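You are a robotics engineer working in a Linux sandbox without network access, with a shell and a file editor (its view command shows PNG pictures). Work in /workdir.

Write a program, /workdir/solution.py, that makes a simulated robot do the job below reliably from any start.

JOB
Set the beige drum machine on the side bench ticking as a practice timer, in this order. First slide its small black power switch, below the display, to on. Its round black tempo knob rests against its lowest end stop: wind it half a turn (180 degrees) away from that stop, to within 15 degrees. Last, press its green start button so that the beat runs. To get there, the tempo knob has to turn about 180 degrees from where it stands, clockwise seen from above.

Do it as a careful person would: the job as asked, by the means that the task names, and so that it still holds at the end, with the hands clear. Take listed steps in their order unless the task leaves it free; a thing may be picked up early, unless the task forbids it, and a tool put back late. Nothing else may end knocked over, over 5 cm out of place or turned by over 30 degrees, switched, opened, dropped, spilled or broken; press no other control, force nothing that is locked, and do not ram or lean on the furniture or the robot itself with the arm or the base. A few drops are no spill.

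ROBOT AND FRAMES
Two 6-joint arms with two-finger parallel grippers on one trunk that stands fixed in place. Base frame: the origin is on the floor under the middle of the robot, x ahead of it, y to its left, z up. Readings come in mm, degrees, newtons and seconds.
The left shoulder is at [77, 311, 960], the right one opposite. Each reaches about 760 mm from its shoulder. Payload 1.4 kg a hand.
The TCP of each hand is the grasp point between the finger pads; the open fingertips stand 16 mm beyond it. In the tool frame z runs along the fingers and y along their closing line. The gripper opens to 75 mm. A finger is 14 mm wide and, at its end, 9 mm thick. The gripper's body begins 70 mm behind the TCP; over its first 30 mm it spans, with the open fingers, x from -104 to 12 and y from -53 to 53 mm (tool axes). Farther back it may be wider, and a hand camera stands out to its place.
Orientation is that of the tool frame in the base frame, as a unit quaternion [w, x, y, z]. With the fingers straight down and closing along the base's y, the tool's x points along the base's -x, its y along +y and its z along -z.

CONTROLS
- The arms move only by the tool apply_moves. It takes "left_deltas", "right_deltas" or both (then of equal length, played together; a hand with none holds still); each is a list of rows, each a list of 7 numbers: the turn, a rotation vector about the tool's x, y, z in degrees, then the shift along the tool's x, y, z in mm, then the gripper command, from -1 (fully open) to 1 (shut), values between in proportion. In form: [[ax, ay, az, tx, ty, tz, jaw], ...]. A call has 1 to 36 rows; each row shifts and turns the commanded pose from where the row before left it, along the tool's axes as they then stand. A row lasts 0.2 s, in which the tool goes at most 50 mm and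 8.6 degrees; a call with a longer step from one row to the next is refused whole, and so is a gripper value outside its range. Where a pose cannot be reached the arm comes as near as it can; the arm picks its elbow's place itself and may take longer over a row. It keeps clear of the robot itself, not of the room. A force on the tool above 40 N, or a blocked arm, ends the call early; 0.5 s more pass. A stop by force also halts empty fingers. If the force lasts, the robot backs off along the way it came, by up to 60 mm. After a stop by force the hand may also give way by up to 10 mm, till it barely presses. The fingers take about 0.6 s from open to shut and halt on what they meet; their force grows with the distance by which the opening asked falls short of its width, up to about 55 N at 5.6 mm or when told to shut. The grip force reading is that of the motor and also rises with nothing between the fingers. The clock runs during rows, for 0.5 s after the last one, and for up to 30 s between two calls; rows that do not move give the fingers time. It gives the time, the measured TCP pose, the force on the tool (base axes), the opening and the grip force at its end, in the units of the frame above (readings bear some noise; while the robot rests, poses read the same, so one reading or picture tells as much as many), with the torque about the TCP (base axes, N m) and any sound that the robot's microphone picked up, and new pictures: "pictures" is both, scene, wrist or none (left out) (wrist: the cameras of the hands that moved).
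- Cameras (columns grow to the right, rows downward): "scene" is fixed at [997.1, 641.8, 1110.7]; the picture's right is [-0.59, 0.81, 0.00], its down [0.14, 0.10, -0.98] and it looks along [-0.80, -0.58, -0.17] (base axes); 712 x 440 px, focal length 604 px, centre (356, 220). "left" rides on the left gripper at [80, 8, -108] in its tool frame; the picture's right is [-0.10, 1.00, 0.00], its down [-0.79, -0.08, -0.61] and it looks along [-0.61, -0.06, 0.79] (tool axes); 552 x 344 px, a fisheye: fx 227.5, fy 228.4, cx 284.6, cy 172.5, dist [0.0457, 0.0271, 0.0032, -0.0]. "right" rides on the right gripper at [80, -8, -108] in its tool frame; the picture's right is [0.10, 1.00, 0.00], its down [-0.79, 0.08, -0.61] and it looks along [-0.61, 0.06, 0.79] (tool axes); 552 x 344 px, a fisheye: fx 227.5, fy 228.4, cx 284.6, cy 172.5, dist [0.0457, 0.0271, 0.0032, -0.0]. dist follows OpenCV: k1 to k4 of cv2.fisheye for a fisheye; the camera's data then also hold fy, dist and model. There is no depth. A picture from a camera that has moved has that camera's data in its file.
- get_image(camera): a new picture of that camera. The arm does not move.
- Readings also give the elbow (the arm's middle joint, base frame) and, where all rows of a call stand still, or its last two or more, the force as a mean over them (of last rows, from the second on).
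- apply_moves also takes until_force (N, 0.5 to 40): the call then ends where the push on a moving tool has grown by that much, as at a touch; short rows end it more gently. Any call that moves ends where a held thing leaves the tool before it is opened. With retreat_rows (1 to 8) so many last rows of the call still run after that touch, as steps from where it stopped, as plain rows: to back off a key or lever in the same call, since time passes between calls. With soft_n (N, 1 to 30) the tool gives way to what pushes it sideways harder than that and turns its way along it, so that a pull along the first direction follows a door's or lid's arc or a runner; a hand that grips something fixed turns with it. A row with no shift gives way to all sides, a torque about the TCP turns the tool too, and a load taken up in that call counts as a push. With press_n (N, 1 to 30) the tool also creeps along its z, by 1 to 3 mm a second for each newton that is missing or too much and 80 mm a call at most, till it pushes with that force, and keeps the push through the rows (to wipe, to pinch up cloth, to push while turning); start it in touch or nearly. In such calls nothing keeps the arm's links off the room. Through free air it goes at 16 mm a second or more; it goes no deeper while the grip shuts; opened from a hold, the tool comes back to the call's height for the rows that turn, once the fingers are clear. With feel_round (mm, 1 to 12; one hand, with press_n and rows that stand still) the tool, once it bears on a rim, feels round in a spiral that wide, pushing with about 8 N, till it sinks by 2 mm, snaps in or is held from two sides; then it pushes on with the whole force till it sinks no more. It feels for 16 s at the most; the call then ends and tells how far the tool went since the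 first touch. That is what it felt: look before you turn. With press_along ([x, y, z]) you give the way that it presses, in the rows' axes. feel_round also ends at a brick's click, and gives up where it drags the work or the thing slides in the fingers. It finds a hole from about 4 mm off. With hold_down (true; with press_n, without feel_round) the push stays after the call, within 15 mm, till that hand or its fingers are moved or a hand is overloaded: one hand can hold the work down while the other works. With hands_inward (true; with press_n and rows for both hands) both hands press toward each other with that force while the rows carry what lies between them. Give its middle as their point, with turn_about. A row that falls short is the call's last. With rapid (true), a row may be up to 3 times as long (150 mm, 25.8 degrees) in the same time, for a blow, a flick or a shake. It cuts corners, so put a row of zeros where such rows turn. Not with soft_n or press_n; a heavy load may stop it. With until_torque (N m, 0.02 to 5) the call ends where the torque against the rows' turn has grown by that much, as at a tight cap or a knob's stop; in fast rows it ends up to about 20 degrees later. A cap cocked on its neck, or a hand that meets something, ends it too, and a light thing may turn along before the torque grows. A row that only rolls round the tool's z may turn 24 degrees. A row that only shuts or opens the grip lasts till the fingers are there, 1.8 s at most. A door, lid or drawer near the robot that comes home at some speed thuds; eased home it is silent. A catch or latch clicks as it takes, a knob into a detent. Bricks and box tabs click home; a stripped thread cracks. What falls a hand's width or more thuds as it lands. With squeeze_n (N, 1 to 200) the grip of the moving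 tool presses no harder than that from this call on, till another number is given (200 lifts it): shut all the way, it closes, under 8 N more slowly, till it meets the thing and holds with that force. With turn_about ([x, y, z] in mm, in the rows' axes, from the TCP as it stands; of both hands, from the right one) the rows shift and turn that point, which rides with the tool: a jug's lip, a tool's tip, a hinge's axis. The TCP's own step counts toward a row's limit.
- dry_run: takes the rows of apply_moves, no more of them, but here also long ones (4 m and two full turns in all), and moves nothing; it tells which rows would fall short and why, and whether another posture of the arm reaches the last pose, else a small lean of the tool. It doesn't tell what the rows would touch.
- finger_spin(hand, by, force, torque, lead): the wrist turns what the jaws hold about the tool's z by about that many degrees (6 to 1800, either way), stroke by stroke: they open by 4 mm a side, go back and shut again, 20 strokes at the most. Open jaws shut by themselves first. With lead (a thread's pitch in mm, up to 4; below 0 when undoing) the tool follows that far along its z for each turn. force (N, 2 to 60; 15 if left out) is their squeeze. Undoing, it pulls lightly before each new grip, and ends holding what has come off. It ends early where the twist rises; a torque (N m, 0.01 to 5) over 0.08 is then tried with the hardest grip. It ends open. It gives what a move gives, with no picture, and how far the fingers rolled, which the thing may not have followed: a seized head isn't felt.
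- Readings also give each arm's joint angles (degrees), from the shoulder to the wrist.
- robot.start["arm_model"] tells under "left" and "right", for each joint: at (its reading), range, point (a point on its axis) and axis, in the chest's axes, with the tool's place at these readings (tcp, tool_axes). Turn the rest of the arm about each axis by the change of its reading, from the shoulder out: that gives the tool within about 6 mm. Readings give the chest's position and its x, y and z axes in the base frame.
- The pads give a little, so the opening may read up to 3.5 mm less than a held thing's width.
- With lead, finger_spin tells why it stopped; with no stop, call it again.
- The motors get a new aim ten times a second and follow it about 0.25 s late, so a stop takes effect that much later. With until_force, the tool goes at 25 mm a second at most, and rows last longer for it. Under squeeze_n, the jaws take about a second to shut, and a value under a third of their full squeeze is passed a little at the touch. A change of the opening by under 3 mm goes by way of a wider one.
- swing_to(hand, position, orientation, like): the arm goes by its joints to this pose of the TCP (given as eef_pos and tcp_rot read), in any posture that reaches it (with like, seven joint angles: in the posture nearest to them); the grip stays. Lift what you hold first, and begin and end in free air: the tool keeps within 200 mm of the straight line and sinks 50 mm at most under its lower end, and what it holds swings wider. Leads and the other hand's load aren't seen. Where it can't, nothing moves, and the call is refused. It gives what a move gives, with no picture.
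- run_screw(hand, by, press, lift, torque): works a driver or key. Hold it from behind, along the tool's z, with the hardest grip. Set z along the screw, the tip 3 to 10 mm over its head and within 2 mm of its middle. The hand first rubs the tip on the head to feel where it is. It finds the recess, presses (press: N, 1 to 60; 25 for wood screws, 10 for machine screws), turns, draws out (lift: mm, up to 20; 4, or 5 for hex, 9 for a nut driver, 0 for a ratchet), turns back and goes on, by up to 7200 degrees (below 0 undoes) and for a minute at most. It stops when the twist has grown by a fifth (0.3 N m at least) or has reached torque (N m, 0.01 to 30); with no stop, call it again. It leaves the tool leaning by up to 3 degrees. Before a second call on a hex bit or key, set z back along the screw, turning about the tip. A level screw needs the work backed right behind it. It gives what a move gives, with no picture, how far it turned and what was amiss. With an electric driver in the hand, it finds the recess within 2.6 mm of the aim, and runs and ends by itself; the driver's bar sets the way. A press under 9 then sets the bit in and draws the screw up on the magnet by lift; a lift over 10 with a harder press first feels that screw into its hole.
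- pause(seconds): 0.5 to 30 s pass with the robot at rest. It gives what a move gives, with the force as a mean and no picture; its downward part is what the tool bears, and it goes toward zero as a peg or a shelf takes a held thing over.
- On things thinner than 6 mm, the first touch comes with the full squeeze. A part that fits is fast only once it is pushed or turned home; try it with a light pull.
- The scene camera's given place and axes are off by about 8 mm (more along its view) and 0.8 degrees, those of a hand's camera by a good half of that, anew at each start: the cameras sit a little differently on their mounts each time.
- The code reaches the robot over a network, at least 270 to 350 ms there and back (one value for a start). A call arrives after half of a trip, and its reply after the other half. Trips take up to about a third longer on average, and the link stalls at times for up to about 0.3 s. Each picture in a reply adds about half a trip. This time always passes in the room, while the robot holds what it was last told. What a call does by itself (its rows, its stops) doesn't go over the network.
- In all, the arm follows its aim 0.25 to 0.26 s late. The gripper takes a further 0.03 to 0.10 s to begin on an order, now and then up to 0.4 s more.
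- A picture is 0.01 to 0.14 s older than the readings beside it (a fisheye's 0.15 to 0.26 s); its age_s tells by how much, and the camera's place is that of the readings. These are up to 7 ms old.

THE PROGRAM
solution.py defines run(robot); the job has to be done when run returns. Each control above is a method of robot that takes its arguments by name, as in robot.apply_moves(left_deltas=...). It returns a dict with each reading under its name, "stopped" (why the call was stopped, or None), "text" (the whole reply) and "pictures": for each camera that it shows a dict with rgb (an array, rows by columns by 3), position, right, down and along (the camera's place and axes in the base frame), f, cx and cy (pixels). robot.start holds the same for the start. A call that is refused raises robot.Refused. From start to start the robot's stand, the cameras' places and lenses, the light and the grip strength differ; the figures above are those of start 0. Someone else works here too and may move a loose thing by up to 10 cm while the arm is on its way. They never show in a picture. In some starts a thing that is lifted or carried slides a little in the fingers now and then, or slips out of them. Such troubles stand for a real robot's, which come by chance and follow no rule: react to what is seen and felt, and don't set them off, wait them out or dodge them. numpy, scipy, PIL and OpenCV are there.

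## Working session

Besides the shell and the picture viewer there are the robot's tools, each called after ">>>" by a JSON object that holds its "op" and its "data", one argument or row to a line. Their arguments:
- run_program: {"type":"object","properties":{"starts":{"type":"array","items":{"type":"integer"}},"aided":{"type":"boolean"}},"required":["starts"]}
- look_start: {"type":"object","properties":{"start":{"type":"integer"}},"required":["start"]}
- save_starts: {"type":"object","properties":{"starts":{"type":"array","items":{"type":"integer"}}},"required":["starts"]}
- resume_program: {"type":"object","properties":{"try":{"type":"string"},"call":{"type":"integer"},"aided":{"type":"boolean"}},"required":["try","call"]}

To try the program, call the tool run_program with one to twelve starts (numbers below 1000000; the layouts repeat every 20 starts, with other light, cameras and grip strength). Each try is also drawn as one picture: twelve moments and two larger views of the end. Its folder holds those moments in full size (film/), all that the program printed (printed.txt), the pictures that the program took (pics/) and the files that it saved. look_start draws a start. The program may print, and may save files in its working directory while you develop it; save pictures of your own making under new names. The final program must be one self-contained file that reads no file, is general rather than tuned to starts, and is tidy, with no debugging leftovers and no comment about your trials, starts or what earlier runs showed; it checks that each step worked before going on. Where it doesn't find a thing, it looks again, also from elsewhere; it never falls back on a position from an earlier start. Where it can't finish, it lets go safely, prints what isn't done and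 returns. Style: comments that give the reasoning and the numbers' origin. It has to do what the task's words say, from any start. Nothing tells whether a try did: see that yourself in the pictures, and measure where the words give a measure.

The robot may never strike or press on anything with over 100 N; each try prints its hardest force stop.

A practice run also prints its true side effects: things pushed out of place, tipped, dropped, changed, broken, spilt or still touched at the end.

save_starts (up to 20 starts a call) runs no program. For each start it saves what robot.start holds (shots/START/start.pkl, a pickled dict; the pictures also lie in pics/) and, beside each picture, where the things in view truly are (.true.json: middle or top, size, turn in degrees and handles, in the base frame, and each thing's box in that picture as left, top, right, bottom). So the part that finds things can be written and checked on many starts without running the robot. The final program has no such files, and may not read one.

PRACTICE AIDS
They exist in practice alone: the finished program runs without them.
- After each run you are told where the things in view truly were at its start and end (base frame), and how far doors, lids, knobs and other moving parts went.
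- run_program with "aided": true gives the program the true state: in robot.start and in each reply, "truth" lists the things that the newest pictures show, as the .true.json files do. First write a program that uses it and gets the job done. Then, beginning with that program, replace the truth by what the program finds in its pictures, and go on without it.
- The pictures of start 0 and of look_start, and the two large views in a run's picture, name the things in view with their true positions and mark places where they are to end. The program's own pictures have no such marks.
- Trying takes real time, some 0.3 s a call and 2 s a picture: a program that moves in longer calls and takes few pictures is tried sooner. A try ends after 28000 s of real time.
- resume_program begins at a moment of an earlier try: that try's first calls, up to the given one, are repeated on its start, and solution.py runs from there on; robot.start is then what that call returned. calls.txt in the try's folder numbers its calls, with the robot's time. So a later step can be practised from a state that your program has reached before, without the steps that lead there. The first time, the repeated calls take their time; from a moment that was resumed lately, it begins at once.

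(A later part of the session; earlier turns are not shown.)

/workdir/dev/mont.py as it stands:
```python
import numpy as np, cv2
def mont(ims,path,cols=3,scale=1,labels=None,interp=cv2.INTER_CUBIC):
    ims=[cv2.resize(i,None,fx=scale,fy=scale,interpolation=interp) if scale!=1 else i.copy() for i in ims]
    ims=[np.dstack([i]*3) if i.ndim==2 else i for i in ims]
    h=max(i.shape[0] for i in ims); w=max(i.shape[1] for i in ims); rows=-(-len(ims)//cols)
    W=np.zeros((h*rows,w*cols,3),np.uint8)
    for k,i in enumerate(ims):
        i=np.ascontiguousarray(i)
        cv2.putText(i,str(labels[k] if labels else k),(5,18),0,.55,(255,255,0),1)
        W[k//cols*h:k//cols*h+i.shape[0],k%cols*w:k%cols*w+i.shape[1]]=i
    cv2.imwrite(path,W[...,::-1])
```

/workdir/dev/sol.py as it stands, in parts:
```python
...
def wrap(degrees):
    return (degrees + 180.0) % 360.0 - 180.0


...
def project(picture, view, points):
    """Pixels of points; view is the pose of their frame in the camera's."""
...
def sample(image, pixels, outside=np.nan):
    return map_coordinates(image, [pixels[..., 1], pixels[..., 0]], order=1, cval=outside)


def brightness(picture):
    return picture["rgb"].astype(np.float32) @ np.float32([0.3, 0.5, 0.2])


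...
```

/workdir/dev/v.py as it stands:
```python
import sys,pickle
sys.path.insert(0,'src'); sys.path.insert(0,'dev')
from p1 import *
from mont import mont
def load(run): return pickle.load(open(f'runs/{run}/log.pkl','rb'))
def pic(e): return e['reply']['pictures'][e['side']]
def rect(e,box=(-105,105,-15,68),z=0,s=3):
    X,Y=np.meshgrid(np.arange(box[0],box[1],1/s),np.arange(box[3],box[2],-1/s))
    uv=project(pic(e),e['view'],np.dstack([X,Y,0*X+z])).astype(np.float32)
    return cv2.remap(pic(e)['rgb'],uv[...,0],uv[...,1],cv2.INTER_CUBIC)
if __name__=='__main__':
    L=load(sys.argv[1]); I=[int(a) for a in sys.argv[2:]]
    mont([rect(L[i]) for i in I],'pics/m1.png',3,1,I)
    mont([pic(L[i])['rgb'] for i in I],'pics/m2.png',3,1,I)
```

```bash
cd /workdir; cut -c1-200 runs/005_start2/printed.txt | head -120; cat shots/2/pics/*scene*.true.json | head -80
```

```text
2 l t11 tip [-87.1 -54.7 124. ] hd 90.2 lean 12.2 roll 2.2 w 74.5 lag [ 0.1  0.7 -0.6 -0.2  0.4  0.4] F [-2.2  1.4 -0.1] sw=0.0 kn=0.0 bt=-0.0 M=[460, 0, 770] -90
3 l t14 tip [-61.3   4.6  54.8] hd 89.8 lean 10.5 roll 0.0 w 74.5 lag [-0.3  0.7 -0.4  0.1 -0.5 -0.5] F [-6.2  2.1  0.2] sw=0.0 kn=0.0 bt=-0.0 M=[460, 0, 770] -90
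4 l t17 tip [-65.    2.6  21.3] hd 89.7 lean 9.6 roll -0.1 w 46.0 lag [-0.3  0.6 -0.1 -0.  -0.2 -0.3] F [-0.4  0.5  0.7] sw=0.0 kn=0.0 bt=-0.0 M=[460, 0, 770] -90
slide -0.25
5 l t20 tip [-65.7   6.4  11.5] hd 90.1 lean 9.6 roll -0.1 w 46.0 lag [-0.2  0.9  0.  -0.3 -0.3  0.2] F [-2.3  0.8  0.9] sw=0.0 kn=0.0 bt=-0.0 M=[460, 0, 770] -90
6 l t23 tip [-64.8   6.8   0.4] hd 90.1 lean 9.3 roll -0.3 w 46.0 lag [-0.2  1.2 -0.3  0.2 -0.4 -0.2] F [ 2.8 -2.4  2.5] sw=0.0 kn=0.0 bt=-0.0 M=[460, 0, 770] -90
7 l t25 tip [-64.8   6.8   0.4] hd 90.1 lean 9.2 roll -0.3 w 45.7 lag [-0.2  1.2 -0.1  0.5  0.3 -0.3] F [-1.9  0.4  3.5] sw=0.0 kn=0.0 bt=-0.0 M=[460, 0, 770] -90
8 l t27 tip [-64.9   6.8   0.3] hd 90.1 lean 9.1 roll -0.2 w 45.9 lag [-0.2  1.3  0.   0.8  0.2 -0.4] F [ 0.1 -0.3  3.7] sw=0.0 kn=0.0 bt=-0.0 M=[460, 0, 770] -90
9 l t29 tip [-64.9   6.7   0.3] hd 90.1 lean 9.0 roll -0.1 w 45.7 lag [-0.2  1.2  0.5  0.6  0.2 -0.5] F [-0.7 -0.1  2.5] sw=0.0 kn=0.0 bt=-0.0 M=[460, 0, 770] -90
10 l t31 tip [-64.9   6.6   0.3] hd 89.8 lean 8.8 roll -0.1 w 45.7 lag [-0.2  1.3  0.7  0.7 -0.2 -0.4] F [-1.6  0.5  2.5] sw=0.0 kn=0.0 bt=-0.0 M=[460, 0, 770] -90
11 l t33 tip [-66.4   5.9   0.3] hd 89.8 lean 8.5 roll 0.0 w 33.9 lag [-0.1  1.3  0.7  0.5 -0.2 -0.3] F [ 2.7 -2.   4. ] sw=-0.0 kn=0.0 bt=-0.0 M=[460, 0, 770] -90
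12 l t36 tip [-67.2   5.6   0.2] hd 89.8 lean 8.4 roll 0.0 w 27.6 lag [-0.1  1.3  0.7  0.3 -0.1 -0.3] F [-0.4 -0.4  4.3] sw=1.2 kn=0.0 bt=-0.0 M=[460, 0, 770] -90
13 l t38 tip [-67.4   5.4   0.1] hd 89.9 lean 8.3 roll 0.0 w 18.5 lag [-0.   1.3  0.6  0.3 -0.1 -0.3] F [ 0.  -0.8  3.5] sw=5.9 kn=0.0 bt=-0.0 M=[460, 0, 770] -90
14 l t40 tip [-67.5   5.4   0.1] hd 89.9 lean 8.3 roll 0.0 w 12.6 lag [-0.1  1.3  0.6  0.3 -0.1 -0.3] F [ 0.9 -1.1  4. ] sw=8.9 kn=0.0 bt=-0.0 M=[460, 0, 770] -90
   TEXT 15 heard: click
15 l t42 tip [-67.4   5.3   0.2] hd 89.9 lean 8.2 roll -0.0 w 7.7 lag [-0.1  1.3  0.7  0.2 -0.1 -0.3] F [-1.4  0.3  3.4] sw=10.5 kn=0.0 bt=-0.0 M=[460, 0, 770] -90
16 l t44 tip [-71.    4.8   0.3] hd 89.9 lean 8.1 roll 0.5 w 39.5 lag [-0.   1.3  0.7 -0.2 -0.4 -0.2] F [-1.3  0.2  2.6] sw=11.0 kn=0.0 bt=-0.0 M=[460, -1, 770] -90
slide 11.25
19 r t58 tip [  62.6    0.4  121.6] hd 118.5 lean 8.8 roll -4.2 w 75.1 lag [-0.   1.1 -1.2  0.1  0.2 -0.1] F [-3.5 -2.8 -0.6] sw=11.0 kn=0.0 bt=-0.0 M=[460, -1, 770] -90
20 r t60 tip [ 34.8  35.2  56.7] hd 119.0 lean 10.8 roll -0.2 w 75.1 lag [-0.2  1.6 -1.6  0.7 -0.3 -0.1] F [-5.1 -3.   0.5] sw=11.0 kn=0.0 bt=-0.0 M=[460, -1, 770] -90
21 r t64 tip [ 42.   30.3   9. ] hd 119.2 lean 8.0 roll 0.1 w 39.9 lag [-0.3 -0.1  0.3 -0.4 -0.1 -0.3] F [-0.5  0.8 -0.5] sw=11.0 kn=0.0 bt=-0.0 M=[460, -1, 770] -90
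22 r t66 tip [ 44.7  32.6  19.4] hd 119.0 lean 8.5 roll -0.0 w 39.9 lag [-0.2 -1.6  1.2 -0.8  0.1 -0.2] F [-2.  -0.3 -1.9] sw=11.0 kn=0.0 bt=-0.0 M=[460, -1, 770] -90
23 r t69 tip [ 43.2  36.4  25.8] hd 119.0 lean 9.7 roll -0.1 w 39.9 lag [ 0.  -1.4  0.9 -0.5  0.   0.3] F [ 0.1  0.4 -1.3] sw=11.0 kn=0.0 bt=-0.0 M=[460, -1, 770] -90
24 r t71 tip [ 44.2  32.4  29.2] hd 119.0 lean 9.2 roll 0.2 w 39.9 lag [ 0.2 -1.1  0.4 -0.3 -0.   0.3] F [-1.1 -0.2 -1.2] sw=11.0 kn=0.0 bt=-0.0 M=[460, -1, 770] -90
25 r t74 tip [ 39.7  32.3  26.8] hd 89.5 lean 9.3 roll -0.4 w 39.9 lag [-0.2  0.2  0.8 -0.4  0.4  0.3] F [-2.8 -0.7  1.4] sw=11.0 kn=0.0 bt=-0.0 M=[460, -1, 770] -90
26 r t77 tip [ 46.1  35.9  28.2] hd 148.6 lean 9.4 roll -0.0 w 39.9 lag [ 0.1 -0.7  1.  -0.6 -0.5 -0.3] F [-4.3 -2.7 -1.8] sw=11.0 kn=0.0 bt=-0.0 M=[460, -1, 770] -90
offsets [-0.   2.2  3.8  3.5  1.6  1.4]
27 r t80 tip [ 42.8  33.9  19.3] hd 149.1 lean 9.2 roll 0.4 w 39.9 lag [ 0.2  0.7  0.3 -0.2 -0.3 -0.3] F [-1.2 -1.   0.8] sw=11.0 kn=0.0 bt=-0.0 M=[460, -1, 770] -90
wound 1
28 r t83 tip [ 41.1  34.7  14. ] hd 149.2 lean 9.1 roll 0.1 w 39.9 lag [ 0.1  0.   0.4 -0.2  0.   0.2] F [ 1.2  0.   0.4] sw=11.0 kn=0.0 bt=-0.0 M=[460, -1, 770] -90
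29 r t86 tip [ 41.3  34.1   0.7] hd 148.9 lean 7.9 roll 0.1 w 39.9 lag [ 0.  -0.1  1.2 -0.7  0.1 -0. ] F [-7.2 -4.1 -0.4] sw=11.0 kn=0.0 bt=-0.0 M=[460, -1, 770] -90
30 r t88 tip [ 40.7  35.5   2.9] hd 149.2 lean 8.3 roll -0.1 w 39.9 lag [-0.1 -0.6  1.5 -0.8 -0.2 -0.2] F [ 2.5  1.   0.6] sw=11.0 kn=0.0 bt=-0.0 M=[460, -1, 770] -90
32 r t93 tip [ 42.   36.    3.5] hd 149.3 lean 8.3 roll -0.2 w 17.2 lag [-0.1 -0.2  0.8 -0.5 -0.3 -0.1] F [-6.  -2.1 -1. ] sw=11.0 kn=0.1 bt=-0.0 M=[459, 0, 770] -90
33 r t98 tip [ 42.1  36.2   3.3] hd 89.4 lean 8.5 roll -0.3 w 17.2 lag [-0.  -0.1  0.5  0.6  0.3  0.3] F [ 6.7  3.9  0.3] sw=11.0 kn=60.1 bt=-0.0 M=[459, 0, 770] -90
34 r t100 tip [ 43.5  33.7   3.4] hd 89.4 lean 7.9 roll -0.6 w 36.1 lag [-0.  -0.1  0.4 -0.1  0.3  0.2] F [-3.6 -1.3 -0.7] sw=11.0 kn=60.1 bt=-0.0 M=[459, 0, 770] -90
wound 63
35 r t105 tip [ 45.1  33.8   2.1] hd 148.8 lean 7.9 roll 0.6 w 36.1 lag [ 0.1 -0.1  0.3 -0.  -0.2 -0.2] F [ 3.5  1.6  0.8] sw=11.0 kn=60.1 bt=-0.0 M=[459, 0, 770] -90
36 r t107 tip [ 43.1  33.8   0.7] hd 148.9 lean 7.9 roll 0.2 w 36.1 lag [ 0.1 -0.1 -0.1 -0.3  0.1 -0. ] F [ 0.1 -0.4 -0.2] sw=11.0 kn=60.1 bt=-0.0 M=[459, 0, 770] -90
37 r t109 tip [ 39.6  39.4   9.3] hd 149.0 lean 9.2 roll -0.5 w 36.1 lag [-0.1 -0.6  1.6 -1.2 -0.4 -0.2] F [-2.1 -1.5  0.6] sw=11.0 kn=60.1 bt=-0.0 M=[459, 0, 770] -90
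38 r t112 tip [ 44.5  31.5   0.5] hd 149.3 lean 7.0 roll 0.0 w 36.1 lag [ 0.   0.6  0.6  0.4 -0.1 -0. ] F [ 1.6  1.8  2.9] sw=11.0 kn=60.1 bt=-0.0 M=[459, 0, 770] -90
39 r t116 tip [ 40.6  34.9   0.6] hd 149.1 lean 8.2 roll 0.2 w 36.1 lag [-0.1 -0.9  1.  -0.4 -0.2  0.1] F [ 4.8  2.7  0.1] sw=11.0 kn=60.1 bt=-0.0 M=[459, 0, 770] -90
40 r t118 tip [ 45.1  31.7   1.3] hd 149.0 lean 7.1 roll 0.5 w 36.1 lag [-0.2 -1.1  0.8 -0.6  0.2 -0.1] F [-0.1  0.7 -0.7] sw=11.0 kn=60.1 bt=-0.0 M=[459, 0, 770] -90
41 r t120 tip [ 42.9  35.3   2.2] hd 149.1 lean 8.1 roll -0.0 w 36.1 lag [-0.  -1.1  0.7 -0.6 -0.4 -0.1] F [ 0.7  0.  -1.1] sw=11.0 kn=60.1 bt=-0.0 M=[459, 0, 770] -90
43 r t125 tip [ 42.2  35.9   4. ] hd 149.2 lean 8.5 roll -0.1 w 17.3 lag [-0.  -0.6  0.2 -0.2 -0.2 -0. ] F [ 5.9  3.4 -0.4] sw=11.0 kn=60.1 bt=-0.0 M=[459, 0, 770] -90
44 r t130 tip [ 42.1  36.    4.1] hd 89.6 lean 8.5 roll -0.6 w 17.3 lag [-0.1 -0.8  0.5 -0.1  0.1  0.4] F [-5.7 -4.  -0.9] sw=11.0 kn=119.7 bt=-0.0 M=[458, 0, 770] -90
45 r t132 tip [ 41.9  36.1   3.7] hd 89.5 lean 8.6 roll -0.6 w 36.2 lag [-0.1 -0.8  0.5 -0.   0.1  0.2] F [ 5.5  2.9  0.1] sw=11.0 kn=119.7 bt=-0.0 M=[458, 0, 770] -90
wound 120
46 r t137 tip [ 44.1  33.6   5.3] hd 148.9 lean 8.0 roll 0.6 w 36.2 lag [ 0.1 -0.6  0.4 -0.2 -0.1 -0.2] F [-1.6 -1.4 -1.9] sw=11.0 kn=119.7 bt=-0.0 M=[458, 0, 770] -90
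47 r t140 tip [ 42.2  34.2   0.6] hd 148.9 lean 8.1 roll 0.2 w 36.3 lag [ 0.2  0.7 -0.6  0.4  0.3  0. ] F [-0.2  0.2  1.3] sw=11.0 kn=119.7 bt=-0.0 M=[458, 0, 770] -90
48 r t143 tip [ 40.1  39.1   3.6] hd 149.2 lean 9.0 roll -0.5 w 36.2 lag [-0.  -0.9  0.4 -0.4  0.1 -0.1] F [ 2.2  1.6 -0.6] sw=11.0 kn=119.7 bt=-0.0 M=[458, 0, 770] -90
49 r t145 tip [ 42.8  34.3   3.1] hd 148.9 lean 8.0 roll 0.1 w 36.2 lag [-0.1 -0.7 -0.1  0.4  0.1  0.1] F [ 6.   3.2 -1.2] sw=11.0 kn=119.7 bt=-0.0 M=[458, 0, 770] -90
50 r t147 tip [ 41.5  36.6   5.1] hd 149.1 lean 8.5 roll -0.2 w 36.2 lag [-0.1 -0.6  0.3 -0.6 -0.3 -0.1] F [-2.3 -1.6 -2. ] sw=11.0 kn=119.7 bt=-0.0 M=[458, 0, 770] -90
52 r t152 tip [ 41.   36.6   5.3] hd 149.3 lean 8.7 roll -0.1 w 17.4 lag [-0.1 -0.6  0.3 -0.5 -0.1 -0. ] F [ 6.6  3.8  0.3] sw=11.0 kn=119.8 bt=-0.0 M=[458, 0, 770] -90
53 r t158 tip [ 42.1  37.4   5.1] hd 89.9 lean 8.8 roll -0.6 w 17.4 lag [-0.1 -0.4 -0.2  0.3  0.2  0.6] F [-5.1 -3.3 -0.6] sw=11.0 kn=179.3 bt=-0.0 M=[458, 0, 770] -91
54 r t160 tip [ 41.9  37.5   4.9] hd 89.8 lean 8.8 roll -0.6 w 36.2 lag [-0.1 -0.4 -0.2  0.4  0.2  0.5] F [ 5.6  3.2  0. ] sw=11.0 kn=179.3 bt=-0.0 M=[458, 0, 770] -91
wound 174
55 r t163 tip [ 41.9  37.6   5.8] hd 121.9 lean 9.0 roll 0.2 w 36.2 lag [ 0.1 -0.2 -0.4  0.2 -0.2 -0.1] F [ 0.1  0.7 -0.6] sw=11.0 kn=179.3 bt=-0.0 M=[458, 0, 770] -91
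56 r t166 tip [ 41.1  35.4   7. ] hd 122.3 lean 8.5 roll -0.1 w 36.2 lag [ 0.   0.5  0.5 -0.5  0.  -0.1] F [-5.8 -3.8  0.9] sw=11.0 kn=179.3 bt=-0.0 M=[458, 0, 770] -91
57 r t168 tip [ 40.9  34.9   2.2] hd 122.1 lean 8.4 roll 0.1 w 36.2 lag [ 0.   0.8 -0.3  0.2 -0.   0.2] F [-0.3  0.3  2.3] sw=11.0 kn=179.3 bt=-0.0 M=[458, 0, 770] -91
59 r t173 tip [ 42.9  34.7   0.5] hd 121.9 lean 7.8 roll -0.1 w 17.2 lag [ 0.   0.2  0.5 -0.5 -0.2  0.1] F [-6.1 -3.1 -0.4] sw=11.0 kn=179.2 bt=-0.0 M=[457, 0, 770] -91
60 r t176 tip [ 42.7  34.7   0.4] hd 116.2 lean 7.8 roll -0.3 w 17.1 lag [-0.2  0.1  0.7 -0.6 -0.   0.4] F [ 4.3  3.4  2.7] sw=11.0 kn=184.6 bt=-0.0 M=[457, 0, 770] -91
61 r t178 tip [ 42.3  35.2   0.2] hd 116.2 lean 8.1 roll -0.3 w 36.4 lag [-0.2  0.3  0.3 -0.2 -0.1  0.4] F [ 6.3  3.7  1.6] sw=11.0 kn=184.6 bt=-0.0 M=[457, 0, 770] -91
wound 178
63 r t183 tip [ 82.4  41.9  58. ] hd 116.6 lean 10.0 roll -0.8 w 36.4 lag [-0.1 -0.7 -0.  -0.4  0.  -0.5] F [ 6.5  3.  -0.3] sw=11.0 kn=184.6 bt=-0.0 M=[457, 0, 770] -91
64 r t186 tip [ 82.3  33.6  22.5] hd 117.2 lean 9.6 roll 0.2 w 8.4 lag [ 0.2 -0.7 -0.2  0.  -0.  -0.1] F [-2.7 -1.1 -1. ] sw=11.0 kn=184.6 bt=-0.0 M=[457, 0, 770] -91
65 r t189 tip [ 79.4  35.8  24.1] hd 117.6 lean 10.3 roll 0.1 w 0.0 lag [ 0.1 -0.7  0.1 -0.6  0.3  0.4] F [-1.6 -1.3 -1. ] sw=11.0 kn=184.6 bt=-0.0 M=[457, 0, 770] -91
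66 r t192 tip [ 78.4  36.8  11.6] hd 117.0 lean 9.9 roll 0.2 w 0.0 lag [ 0.1  0.6  0.3 -0.3  0.4  0.3] F [-3.8 -1.   1. ] sw=11.0 kn=184.6 bt=-0.0 M=[457, 0, 770] -91
67 r t195 tip [ 80.6  34.4   2.3] hd 117.6 lean 8.8 roll -0.2 w 0.0 lag [ 0.1  0.6  0.1 -0.4  0.3  0.1] F [-6.1 -3.3  1.8] sw=11.0 kn=184.6 bt=0.8 M=[457, 0, 770] -91
68 r t197 tip [ 80.4  34.5   2.4] hd 117.4 lean 8.8 roll -0.1 w 0.0 lag [-0.   0.6  0.1 -0.7 -0.1  0.4] F [-2.9 -2.4  1.6] sw=11.0 kn=184.6 bt=0.7 M=[457, 0, 770] -91
69 r t199 tip [ 80.4  34.7   2.6] hd 117.2 lean 8.8 roll 0.1 w 0.0 lag [-0.1  0.6  0.3 -1.3 -0.2  0.5] F [-6.2 -2.7  0.8] sw=11.0 kn=184.6 bt=0.6 M=[457, 0, 770] -91
   TEXT 70 heard: click
70 r t201 tip [ 80.4  34.8   1.7] hd 117.2 lean 8.8 roll 0.1 w 0.0 lag [-0.1  1.1  0.4 -1.7  0.3  0.5] F [-5.4 -2.6  2.5] sw=11.0 kn=184.6 bt=1.5 M=[457, 0, 770] -91
71 r t204 tip [ 80.3  34.9   1.5] hd 117.0 lean 8.8 roll 0.1 w 0.0 lag [ 0.1  1.7  0.4 -1.8  0.3  0.3] F [-3.2 -2.4  3.6] sw=11.0 kn=184.6 bt=1.5 M=[457, 0, 770] -91
72 r t206 tip [ 80.4  34.9   1.5] hd 117.2 lean 8.8 roll 0.1 w 0.0 lag [ 0.1  2.3  0.4 -1.8  0.5 -0.1] F [-5.1 -1.9  6. ] sw=11.0 kn=184.6 bt=1.5 M=[457, 0, 770] -91
74 r t211 tip [ 81.9  31.9  38. ] hd 117.3 lean 9.5 roll -0.1 w 0.0 lag [-0.1 -1.2  0.5 -0.3  0.4 -0.2] F [ 0.9  1.9 -2.2] sw=11.0 kn=184.6 bt=-0.0 M=[457, 0, 770] -91
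75 r t213 tip [ 82.   32.   38.2] hd 117.3 lean 9.5 roll -0.1 w 0.0 lag [-0.1 -1.2  0.5 -0.3  0.4 -0.2] F [ 0.6  1.5 -0.9] sw=11.0 kn=184.6 bt=-0.0 M=[457, 0, 770] -91
76 r t215 tip [ 82.   32.1  38.4] hd 117.3 lean 9.5 roll -0.1 w 0.0 lag [-0.1 -1.2  0.5 -0.3  0.4 -0.2] F [ 2.2  1.1 -1. ] sw=11.0 kn=184.6 bt=-0.0 M=[457, 0, 770] -91
77 r t217 tip [ 82.   32.2  38.5] hd 117.3 lean 9.6 roll -0.1 w 0.0 lag [-0.1 -1.2  0.5 -0.3  0.4 -0.2] F [ 1.9  0.9 -1.7] sw=11.0 kn=184.6 bt=-0.0 M=[457, 0, 770] -91
{"time_s": 0.0, "things": [{"name": "drum machine power switch", "centre": [464.0, 78.0, 788.0], "handles": [[464.0, 78.0, 789.0]], "moves": "slides", "axis": [0.0, -1.0, 0.0], "now": 0.0, "shut_open": [0.0, 11.0], "box": [242, 362, 250, 369]}, {"name": "tempo knob", "centre": [496.0, -42.0, 792.0], "handles": [[496.0, -42.0, 793.0]], "moves": "turns", "axis": [0.0, 0.0, -1.0], "pivot": [496.0, -42.0, 785.0], "now": 0.0, "shut_open": [0.0, 270.0], "box": [161, 340, 175, 354]}, {"name": "start button", "centre": [494.0, -80.0, 786.0], "handles": [[494.0, -80.0, 788.0]], "moves": "slides", "axis": [0.0, 0.0, -1.0], "now": -0.0, "shut_open": [0.0, 2.0], "box": [146, 337, 158, 344]}, {"name": "clap pad", "centre": [424.0, -69.0, 787.0], "handles": [[424.0, -69.0, 790.0]], "moves": "slides", "axis": [0.0, 0.0, -1.0], "now": -0.0, "shut_open": [0.0, 2.0], "box": [176, 311, 210, 330]}, {"name": "hat pad", "centre": [424.0, -23.0, 787.0], "handles": [[424.0, -23.0, 790.0]], "moves": "slides", "axis": [0.0, 0.0, -1.0], "now": -0.0, "shut_open": [0.0, 2.0], "box": [197, 320, 232, 340]}, {"name": "snare pad", "centre": [424.0, 23.0, 787.0], "handles": [[424.0, 23.0, 790.0]], "moves": "slides", "axis": [0.0, 0.0, -1.0], "now": -0.0, "shut_open": [0.0, 2.0], "box": [219, 329, 254, 350]}, {"name":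 "kick pad", "centre": [424.0, 69.0, 787.0], "handles": [[424.0, 69.0, 790.0]], "moves": "slides", "axis": [0.0, 0.0, -1.0], "now": -0.0, "shut_open": [0.0, 2.0], "box": [243, 339, 278, 360]}, {"name": "drum machine", "centre": [460.0, 0.0, 770.0], "size": [216.0, 130.0, 34.0], "yaw": -90.0, "tilt": 0, "foot_top_z": [753.0, 787.0], "box": [123, 307, 295, 417]}]}
```

```bash
cd /workdir; python dev/v.py 005_start2 4 6 15 28 31 33 54 66 75 2>&1 | tail -3; python - <<'E'
import pickle
L=pickle.load(open('runs/005_start2/log.pkl','rb'))
print(L[15]['reply']['text'][:1500]); print(L[15]['reply'].keys()); print({k:v for k,v in L[15]['reply']['pictures']['left'].items() if k!='rgb'})
E
```

```text
    def pic(e): return e['reply']['pictures'][e['side']]
                                              ~^^^^^^^^
KeyError: 'side'
time_s: 42.4
left_eef_pos: [463.3, 66.6, 802.7]
left_tcp_rot: [0.056, -0.011, 0.998, -0.019]
left_wrist_force: [-1.4, 0.3, 3.4]
left_mean force: [-1.67, 0.68, 3.32]
left_moment: [0.1, 0.01, -0.02]
left_gripper_width: 7.7
left_grip_force: 35.3
left_joint angles: [27.9, 53.8, 0.0, 66.0, 53.5, 91.2, 29.1]
left_elbow: [267.5, 192.1, 1115.1]
right_eef_pos: [307.3, -299.6, 1019.4]
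right_tcp_rot: [0.001, 0.002, 1.0, 0.0]
right_wrist_force: [2.3, 0.3, 0.7]
right_mean force: [1.92, 0.19, 1.01]
right_moment: [-0.05, 0.05, -0.04]
right_gripper_width: 75.1
right_grip_force: 0.1
right_joint angles: [0.1, 4.7, 0.0, 90.7, 84.6, 90.0, 0.2]
right_elbow: [101.7, -299.0, 1225.2]
left joints allow a turn about the tool's z of: [150.0, -90.0]
chest position: [0.1, -0.0, 960.0]
chest axes: [[1.0, 0.0, 0.0], [0.0, 1.0, 0.0], [0.0, 0.0, 1.0]]
heard: click
dict_keys(['stopped', 'text', 'time_s', 'left_eef_pos', 'left_tcp_rot', 'left_wrist_force', 'left_mean force', 'left_moment', 'left_gripper_width', 'left_grip_force', 'left_joint angles', 'left_elbow', 'right_eef_pos', 'right_tcp_rot', 'right_wrist_force', 'right_mean force', 'right_moment', 'right_gripper_width', 'right_grip_force', 'right_joint angles', 'right_elbow', "left joints allow a turn about the tool's z of", 'chest position', 'chest axes', 'heard', 'truth', 'pictures'])
{'position': array([370.7,  77.6, 900.9]), 'right': array([ 0.0758,  0.9967, -0.0301]), 'down': array([ 0.7147, -0.0332,  0.6987]), 'along': array([ 0.6954, -0.0744, -0.7148]), 'f': 227.5, 'cx': 284.6, 'cy': 172.5, 'fy': 228.4, 'dist': array([ 0.0457,  0.0271,  0.0032, -0.    ]), 'model': 'fisheye', 'age_s': 0.225}
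```

View /workdir/start0/pics/000_scene.png

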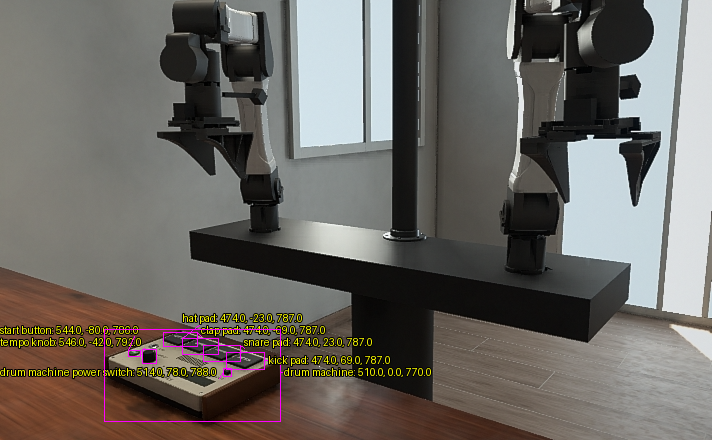

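```bash
cd /workdir; python dev/v.py 005_start2 4 6 15 28 32 33 54 66 75 2>&1 | tail -3
```

```text
(no output)
```

View /workdir/pics/m2.png

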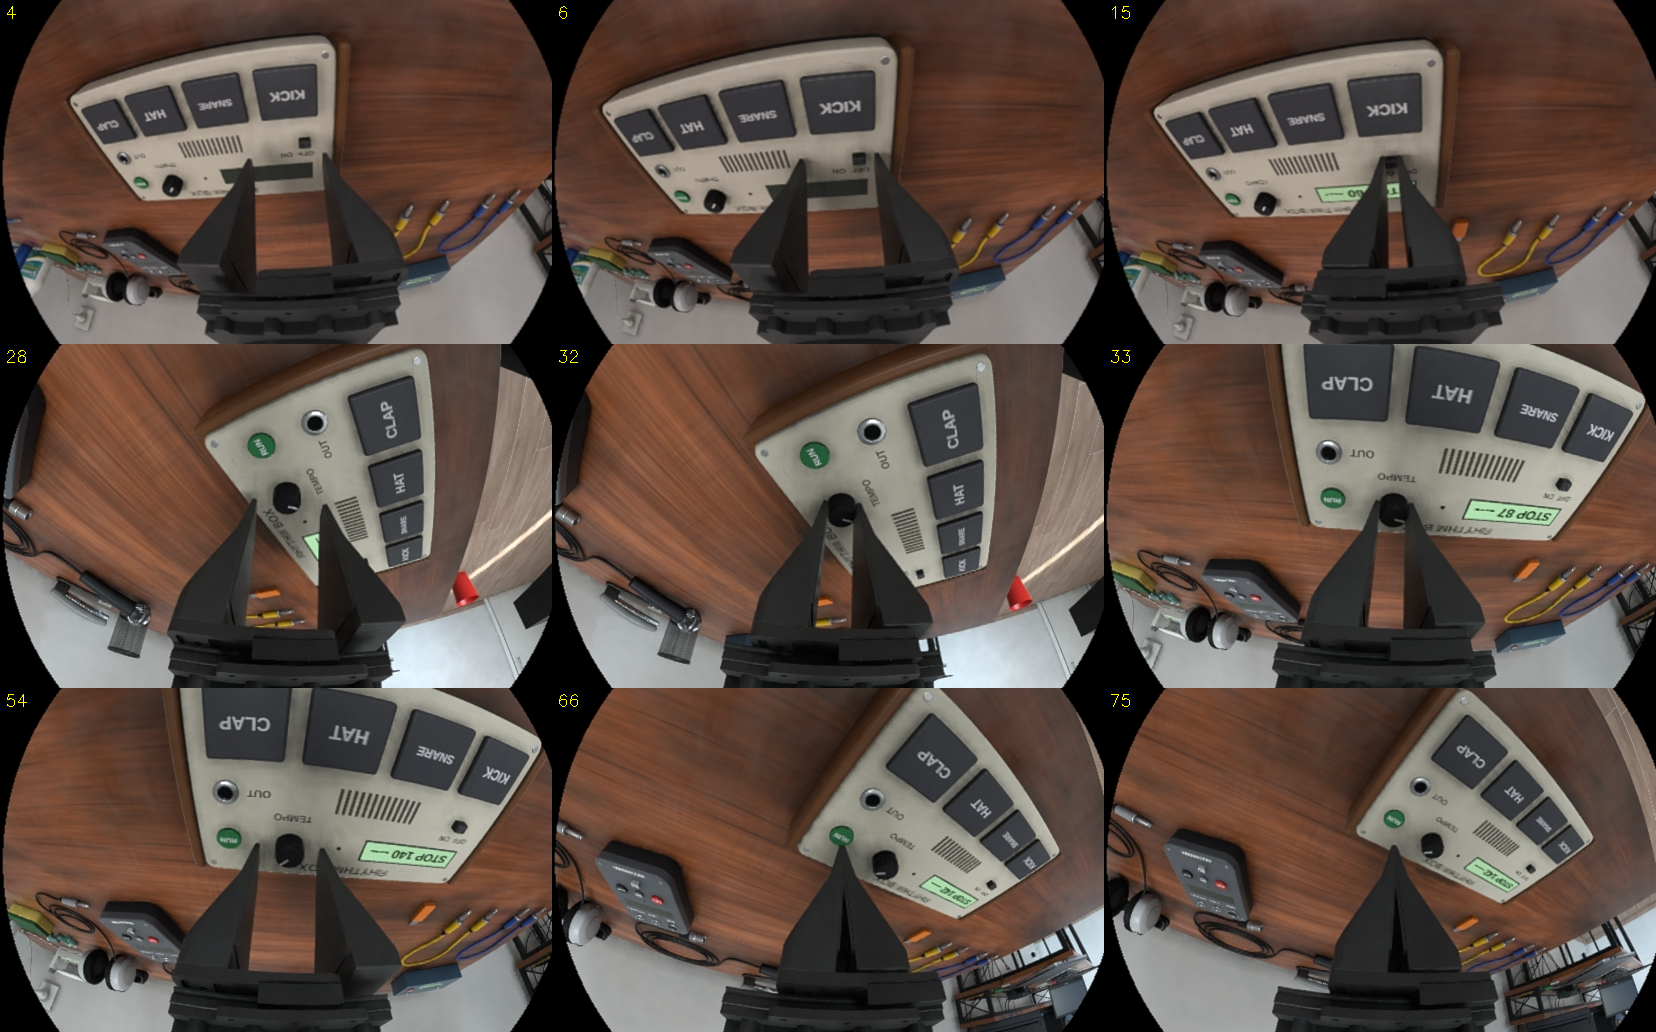

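View /workdir/pics/m1.png

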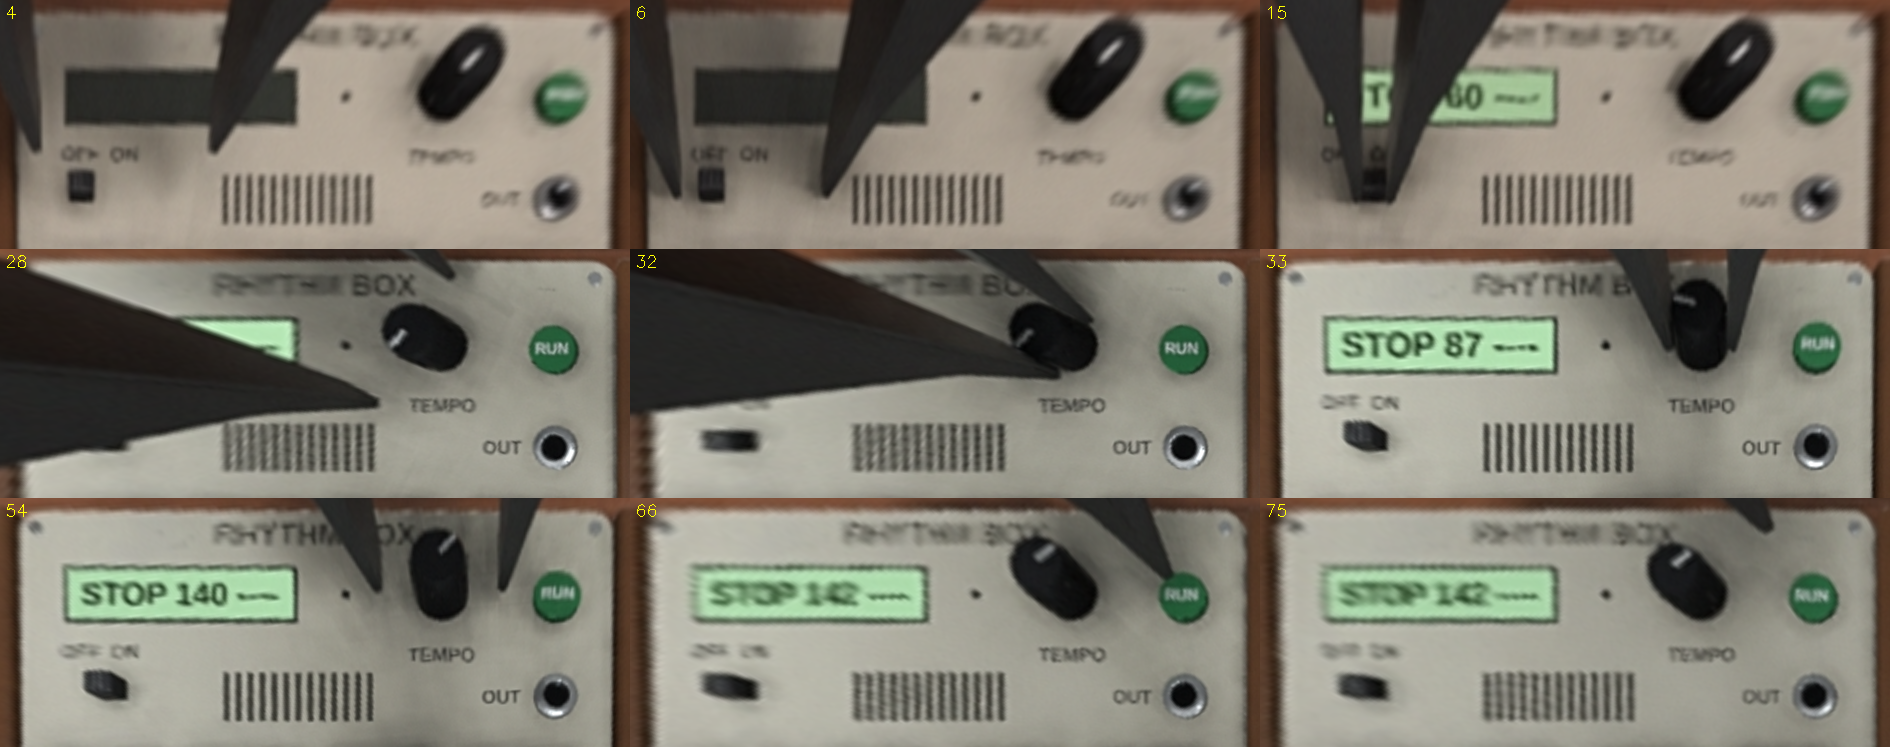

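```bash
cd /workdir; cat > dev/c1.py <<'E'
import sys; sys.path.insert(0,'dev')
from v import *
L=load('005_start2')
I=[28,33,34,36,45,47,54,56,61,64,66,67,68,69,70,75]
mont([rect(L[i],(30,54,24,48),13,12) for i in I],'pics/m1.png',6,1,I)
mont([rect(L[i],(-86,20,22,50),0,5) for i in I],'pics/m2.png',3,1,I)
for i in I:
    e=L[i]; p=pic(e)
    X,Y=np.meshgrid(np.arange(6,16,.25),np.arange(31,41,.25))
    uv=project(p,e['view'],np.dstack([X,Y,0*X+0.5]))
    c=np.dstack([sample(p['rgb'][...,k].astype(float),uv) for k in range(3)])
    k=c[...,1].argmin(); print(i,X.flat[k],Y.flat[k],c.reshape(-1,3)[k].round(),np.median(c.reshape(-1,3),0).round())
E
python dev/c1.py
```

```text
28 11.0 35.75 [38. 37. 31.] [116. 115. 105.]
33 10.5 35.5 [17. 17. 12.] [138. 136. 125.]
34 10.5 35.5 [27. 27. 21.] [115. 113. 103.]
36 10.75 36.0 [32. 32. 26.] [101. 100.  92.]
45 10.25 35.5 [23. 23. 18.] [120. 119. 108.]
47 10.5 35.5 [26. 26. 22.] [104. 103.  94.]
54 10.5 35.5 [27. 27. 21.] [122. 120. 110.]
56 12.0 32.0 [36. 36. 34.] [41. 41. 39.]
61 12.75 40.75 [41. 40. 38.] [45. 46. 44.]
64 10.75 35.25 [66. 65. 57.] [160. 159. 147.]
66 10.5 36.0 [58. 58. 49.] [162. 161. 149.]
67 14.25 33.25 [182. 166. 152.] [186. 176. 161.]
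68 13.5 36.25 [185. 171. 156.] [185. 177. 163.]
69 10.25 38.5 [168. 147. 132.] [162. 155. 142.]
70 10.25 35.75 [56. 56. 48.] [168. 166. 154.]
75 10.75 35.25 [54. 53. 44.] [157. 156. 144.]
```

View /workdir/pics/m1.png

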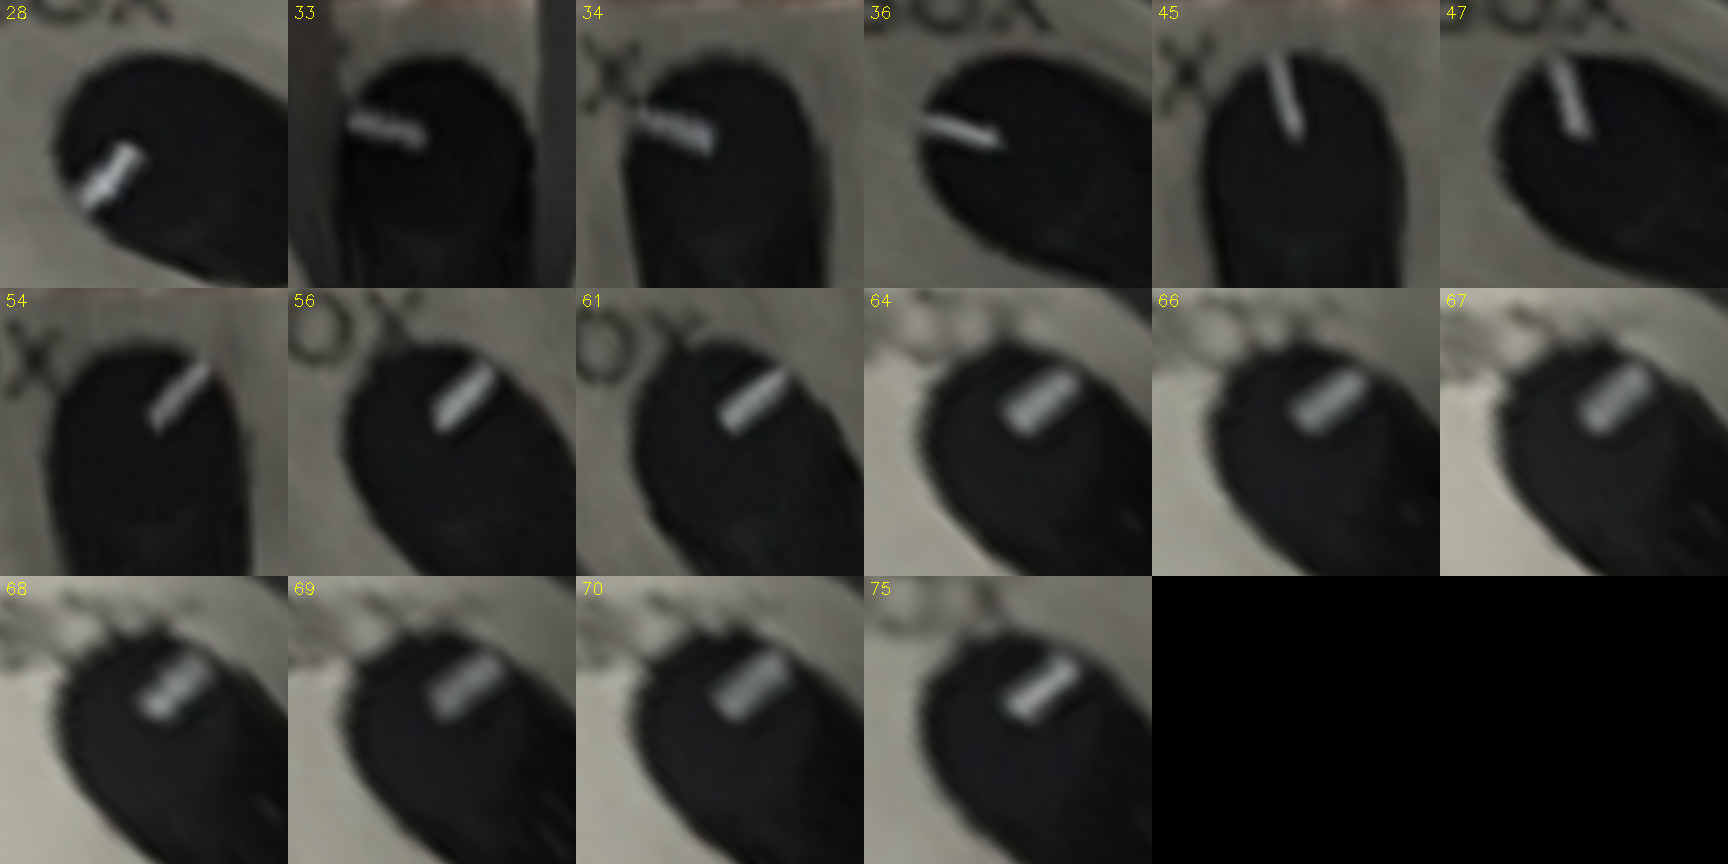

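View /workdir/pics/m2.png

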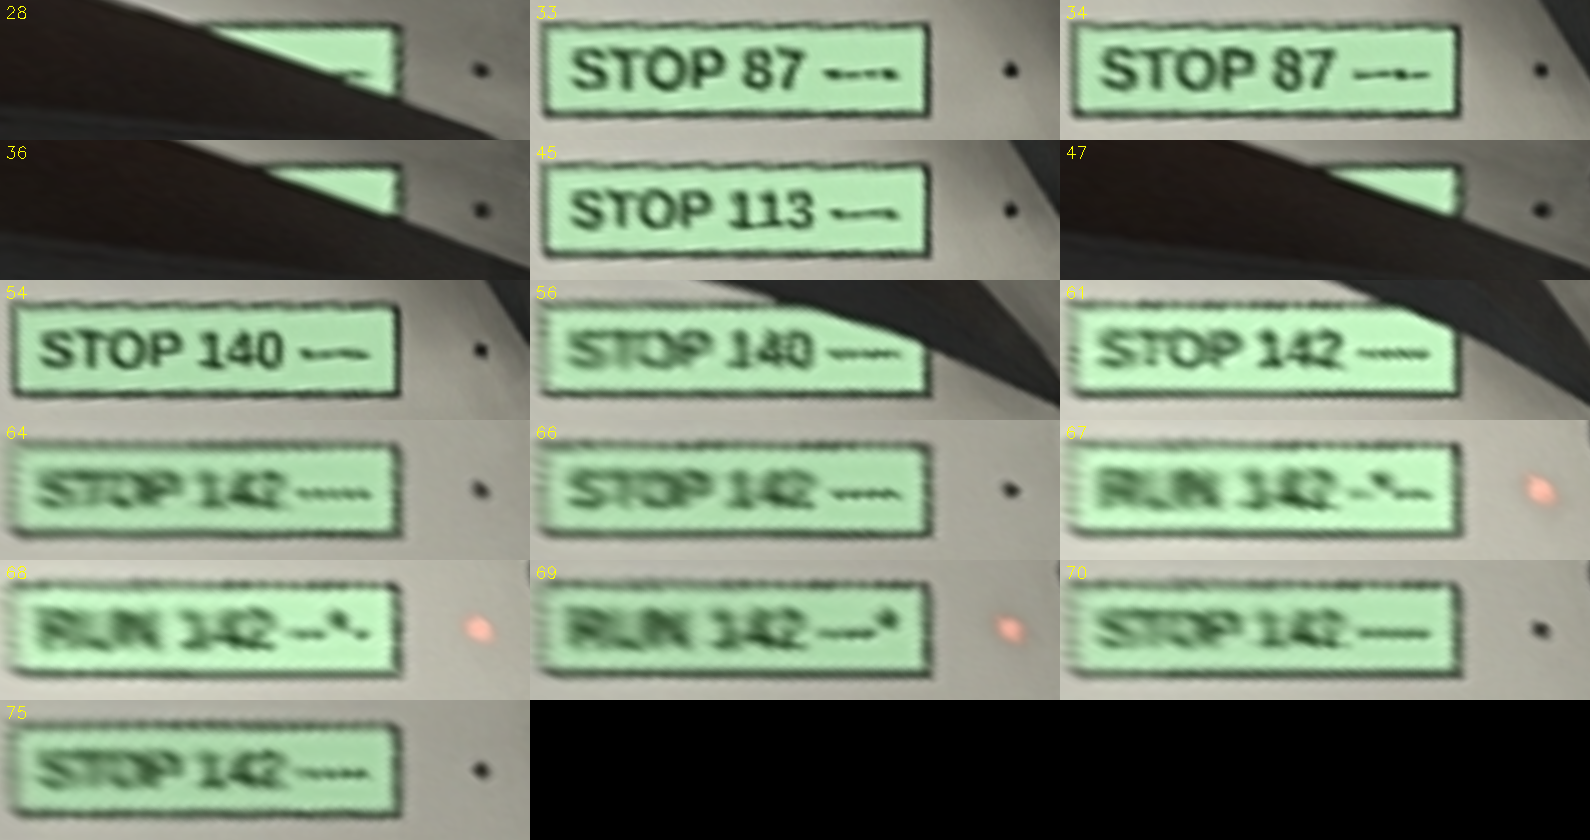

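```bash
cd /workdir; cat > dev/c2.py <<'E'
import sys; sys.path.insert(0,'dev')
from v import *
from scipy.optimize import minimize
L=load('005_start2')
def kn(e): return [t['now'] for t in e['reply']['truth'] if t['name']=='tempo knob'][0]
I=[i for i,e in enumerate(L) if e.get('side')=='r'+'ight' and i>20]
ims={i:brightness(pic(L[i])) for i in I}
def score(x,i):
    e=L[i]; a=np.radians(x[3]-kn(e)); r=np.linspace(2,6.5,10)*np.exp(1j*a)
    P=np.c_[x[0]+r.real,x[1]+r.imag,np.full(10,x[2])]
    return sample(ims[i],project(pic(e),e['view'],P)).mean()
f=minimize(lambda x:-sum(np.log(score(x,i)) for i in I),[42,36,14,225],method='Nelder-Mead',options=dict(initial_simplex=np.array([42,36,14,225])+np.vstack([np.zeros(4),np.diag([.5,.5,.5,3])])))
print(f.x)
x=f.x
def pa(i,slack):
    e=L[i]; A=np.arange(360)
    u=np.exp(1j*np.radians(A)); r=np.linspace(1.5,7,12)
    offs=np.arange(-slack,slack+.01,.125)
    R=(r[:,None,None]+1j*offs[None,:,None])*u
    def S(R):
        return sample(ims[i],project(pic(e),e['view'],np.stack([x[0]+R.real,x[1]+R.imag,np.full(R.shape,x[2])],-1)))
    s=S(R).mean(0)
    s=gaussian_filter1d(s,3,axis=1,mode='wrap')
    k=np.unravel_index(s.argmax(),s.shape)
    return wrap(225-A[k[1]]-kn(e))
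for sl in (0,.25,.5,1):
    E=np.array([pa(i,sl) for i in I]); print(sl,E.mean().round(1),E.std().round(1),E.round().astype(int))
E
python dev/c2.py
```

```text
[ 42.09641457  35.89772096  13.39003069 224.6649709 ]
0 -0.0 1.2 [-1  1  0  0 -1  0  1 -1  1 -1  0  0  1  1  1  0  0  1  0  1  0  0  0  0
  0 -1  0 -1  0  0 -1  1  1  1  0 -1 -2 -2  1 -1  2 -2 -1 -1 -3 -2 -2  4
  2 -1 -1]
0.25 0.3 2.2 [-1  1  3 -3  2  3  2 -4  1  1 -3 -2  4 -1  1  2  1  1  0 -1 -1  0 -1 -2
  0 -1 -3 -1 -2 -1 -1  1 -2  4  3  2 -2  1  4  1  4 -2 -4  2  0  1  0 -1
  4  2 -4]
0.5 0.4 2.8 [-1  1  3 -3  2  3  2 -4  1  1 -3 -2  4 -1  1  2  1  1  0 -1 -1  0 -1 -2
  0 -1 -3 -1 -2 -1 -1  1 -2  4  4  4 -2  4  4  1  4 -2 -7  5  0  1  0 -1
  4  6 -6]
1 0.4 2.8 [-1  1  3 -3  2  3  2 -4  1  1 -3 -2  4 -1  1  2  1  1  0 -1 -1  0 -1 -2
  0 -1 -3 -1 -2 -1 -1  1 -2  4  4  4 -2  4  4  1  4 -2 -7  5  0  1  0 -1
  4  6 -7]
```

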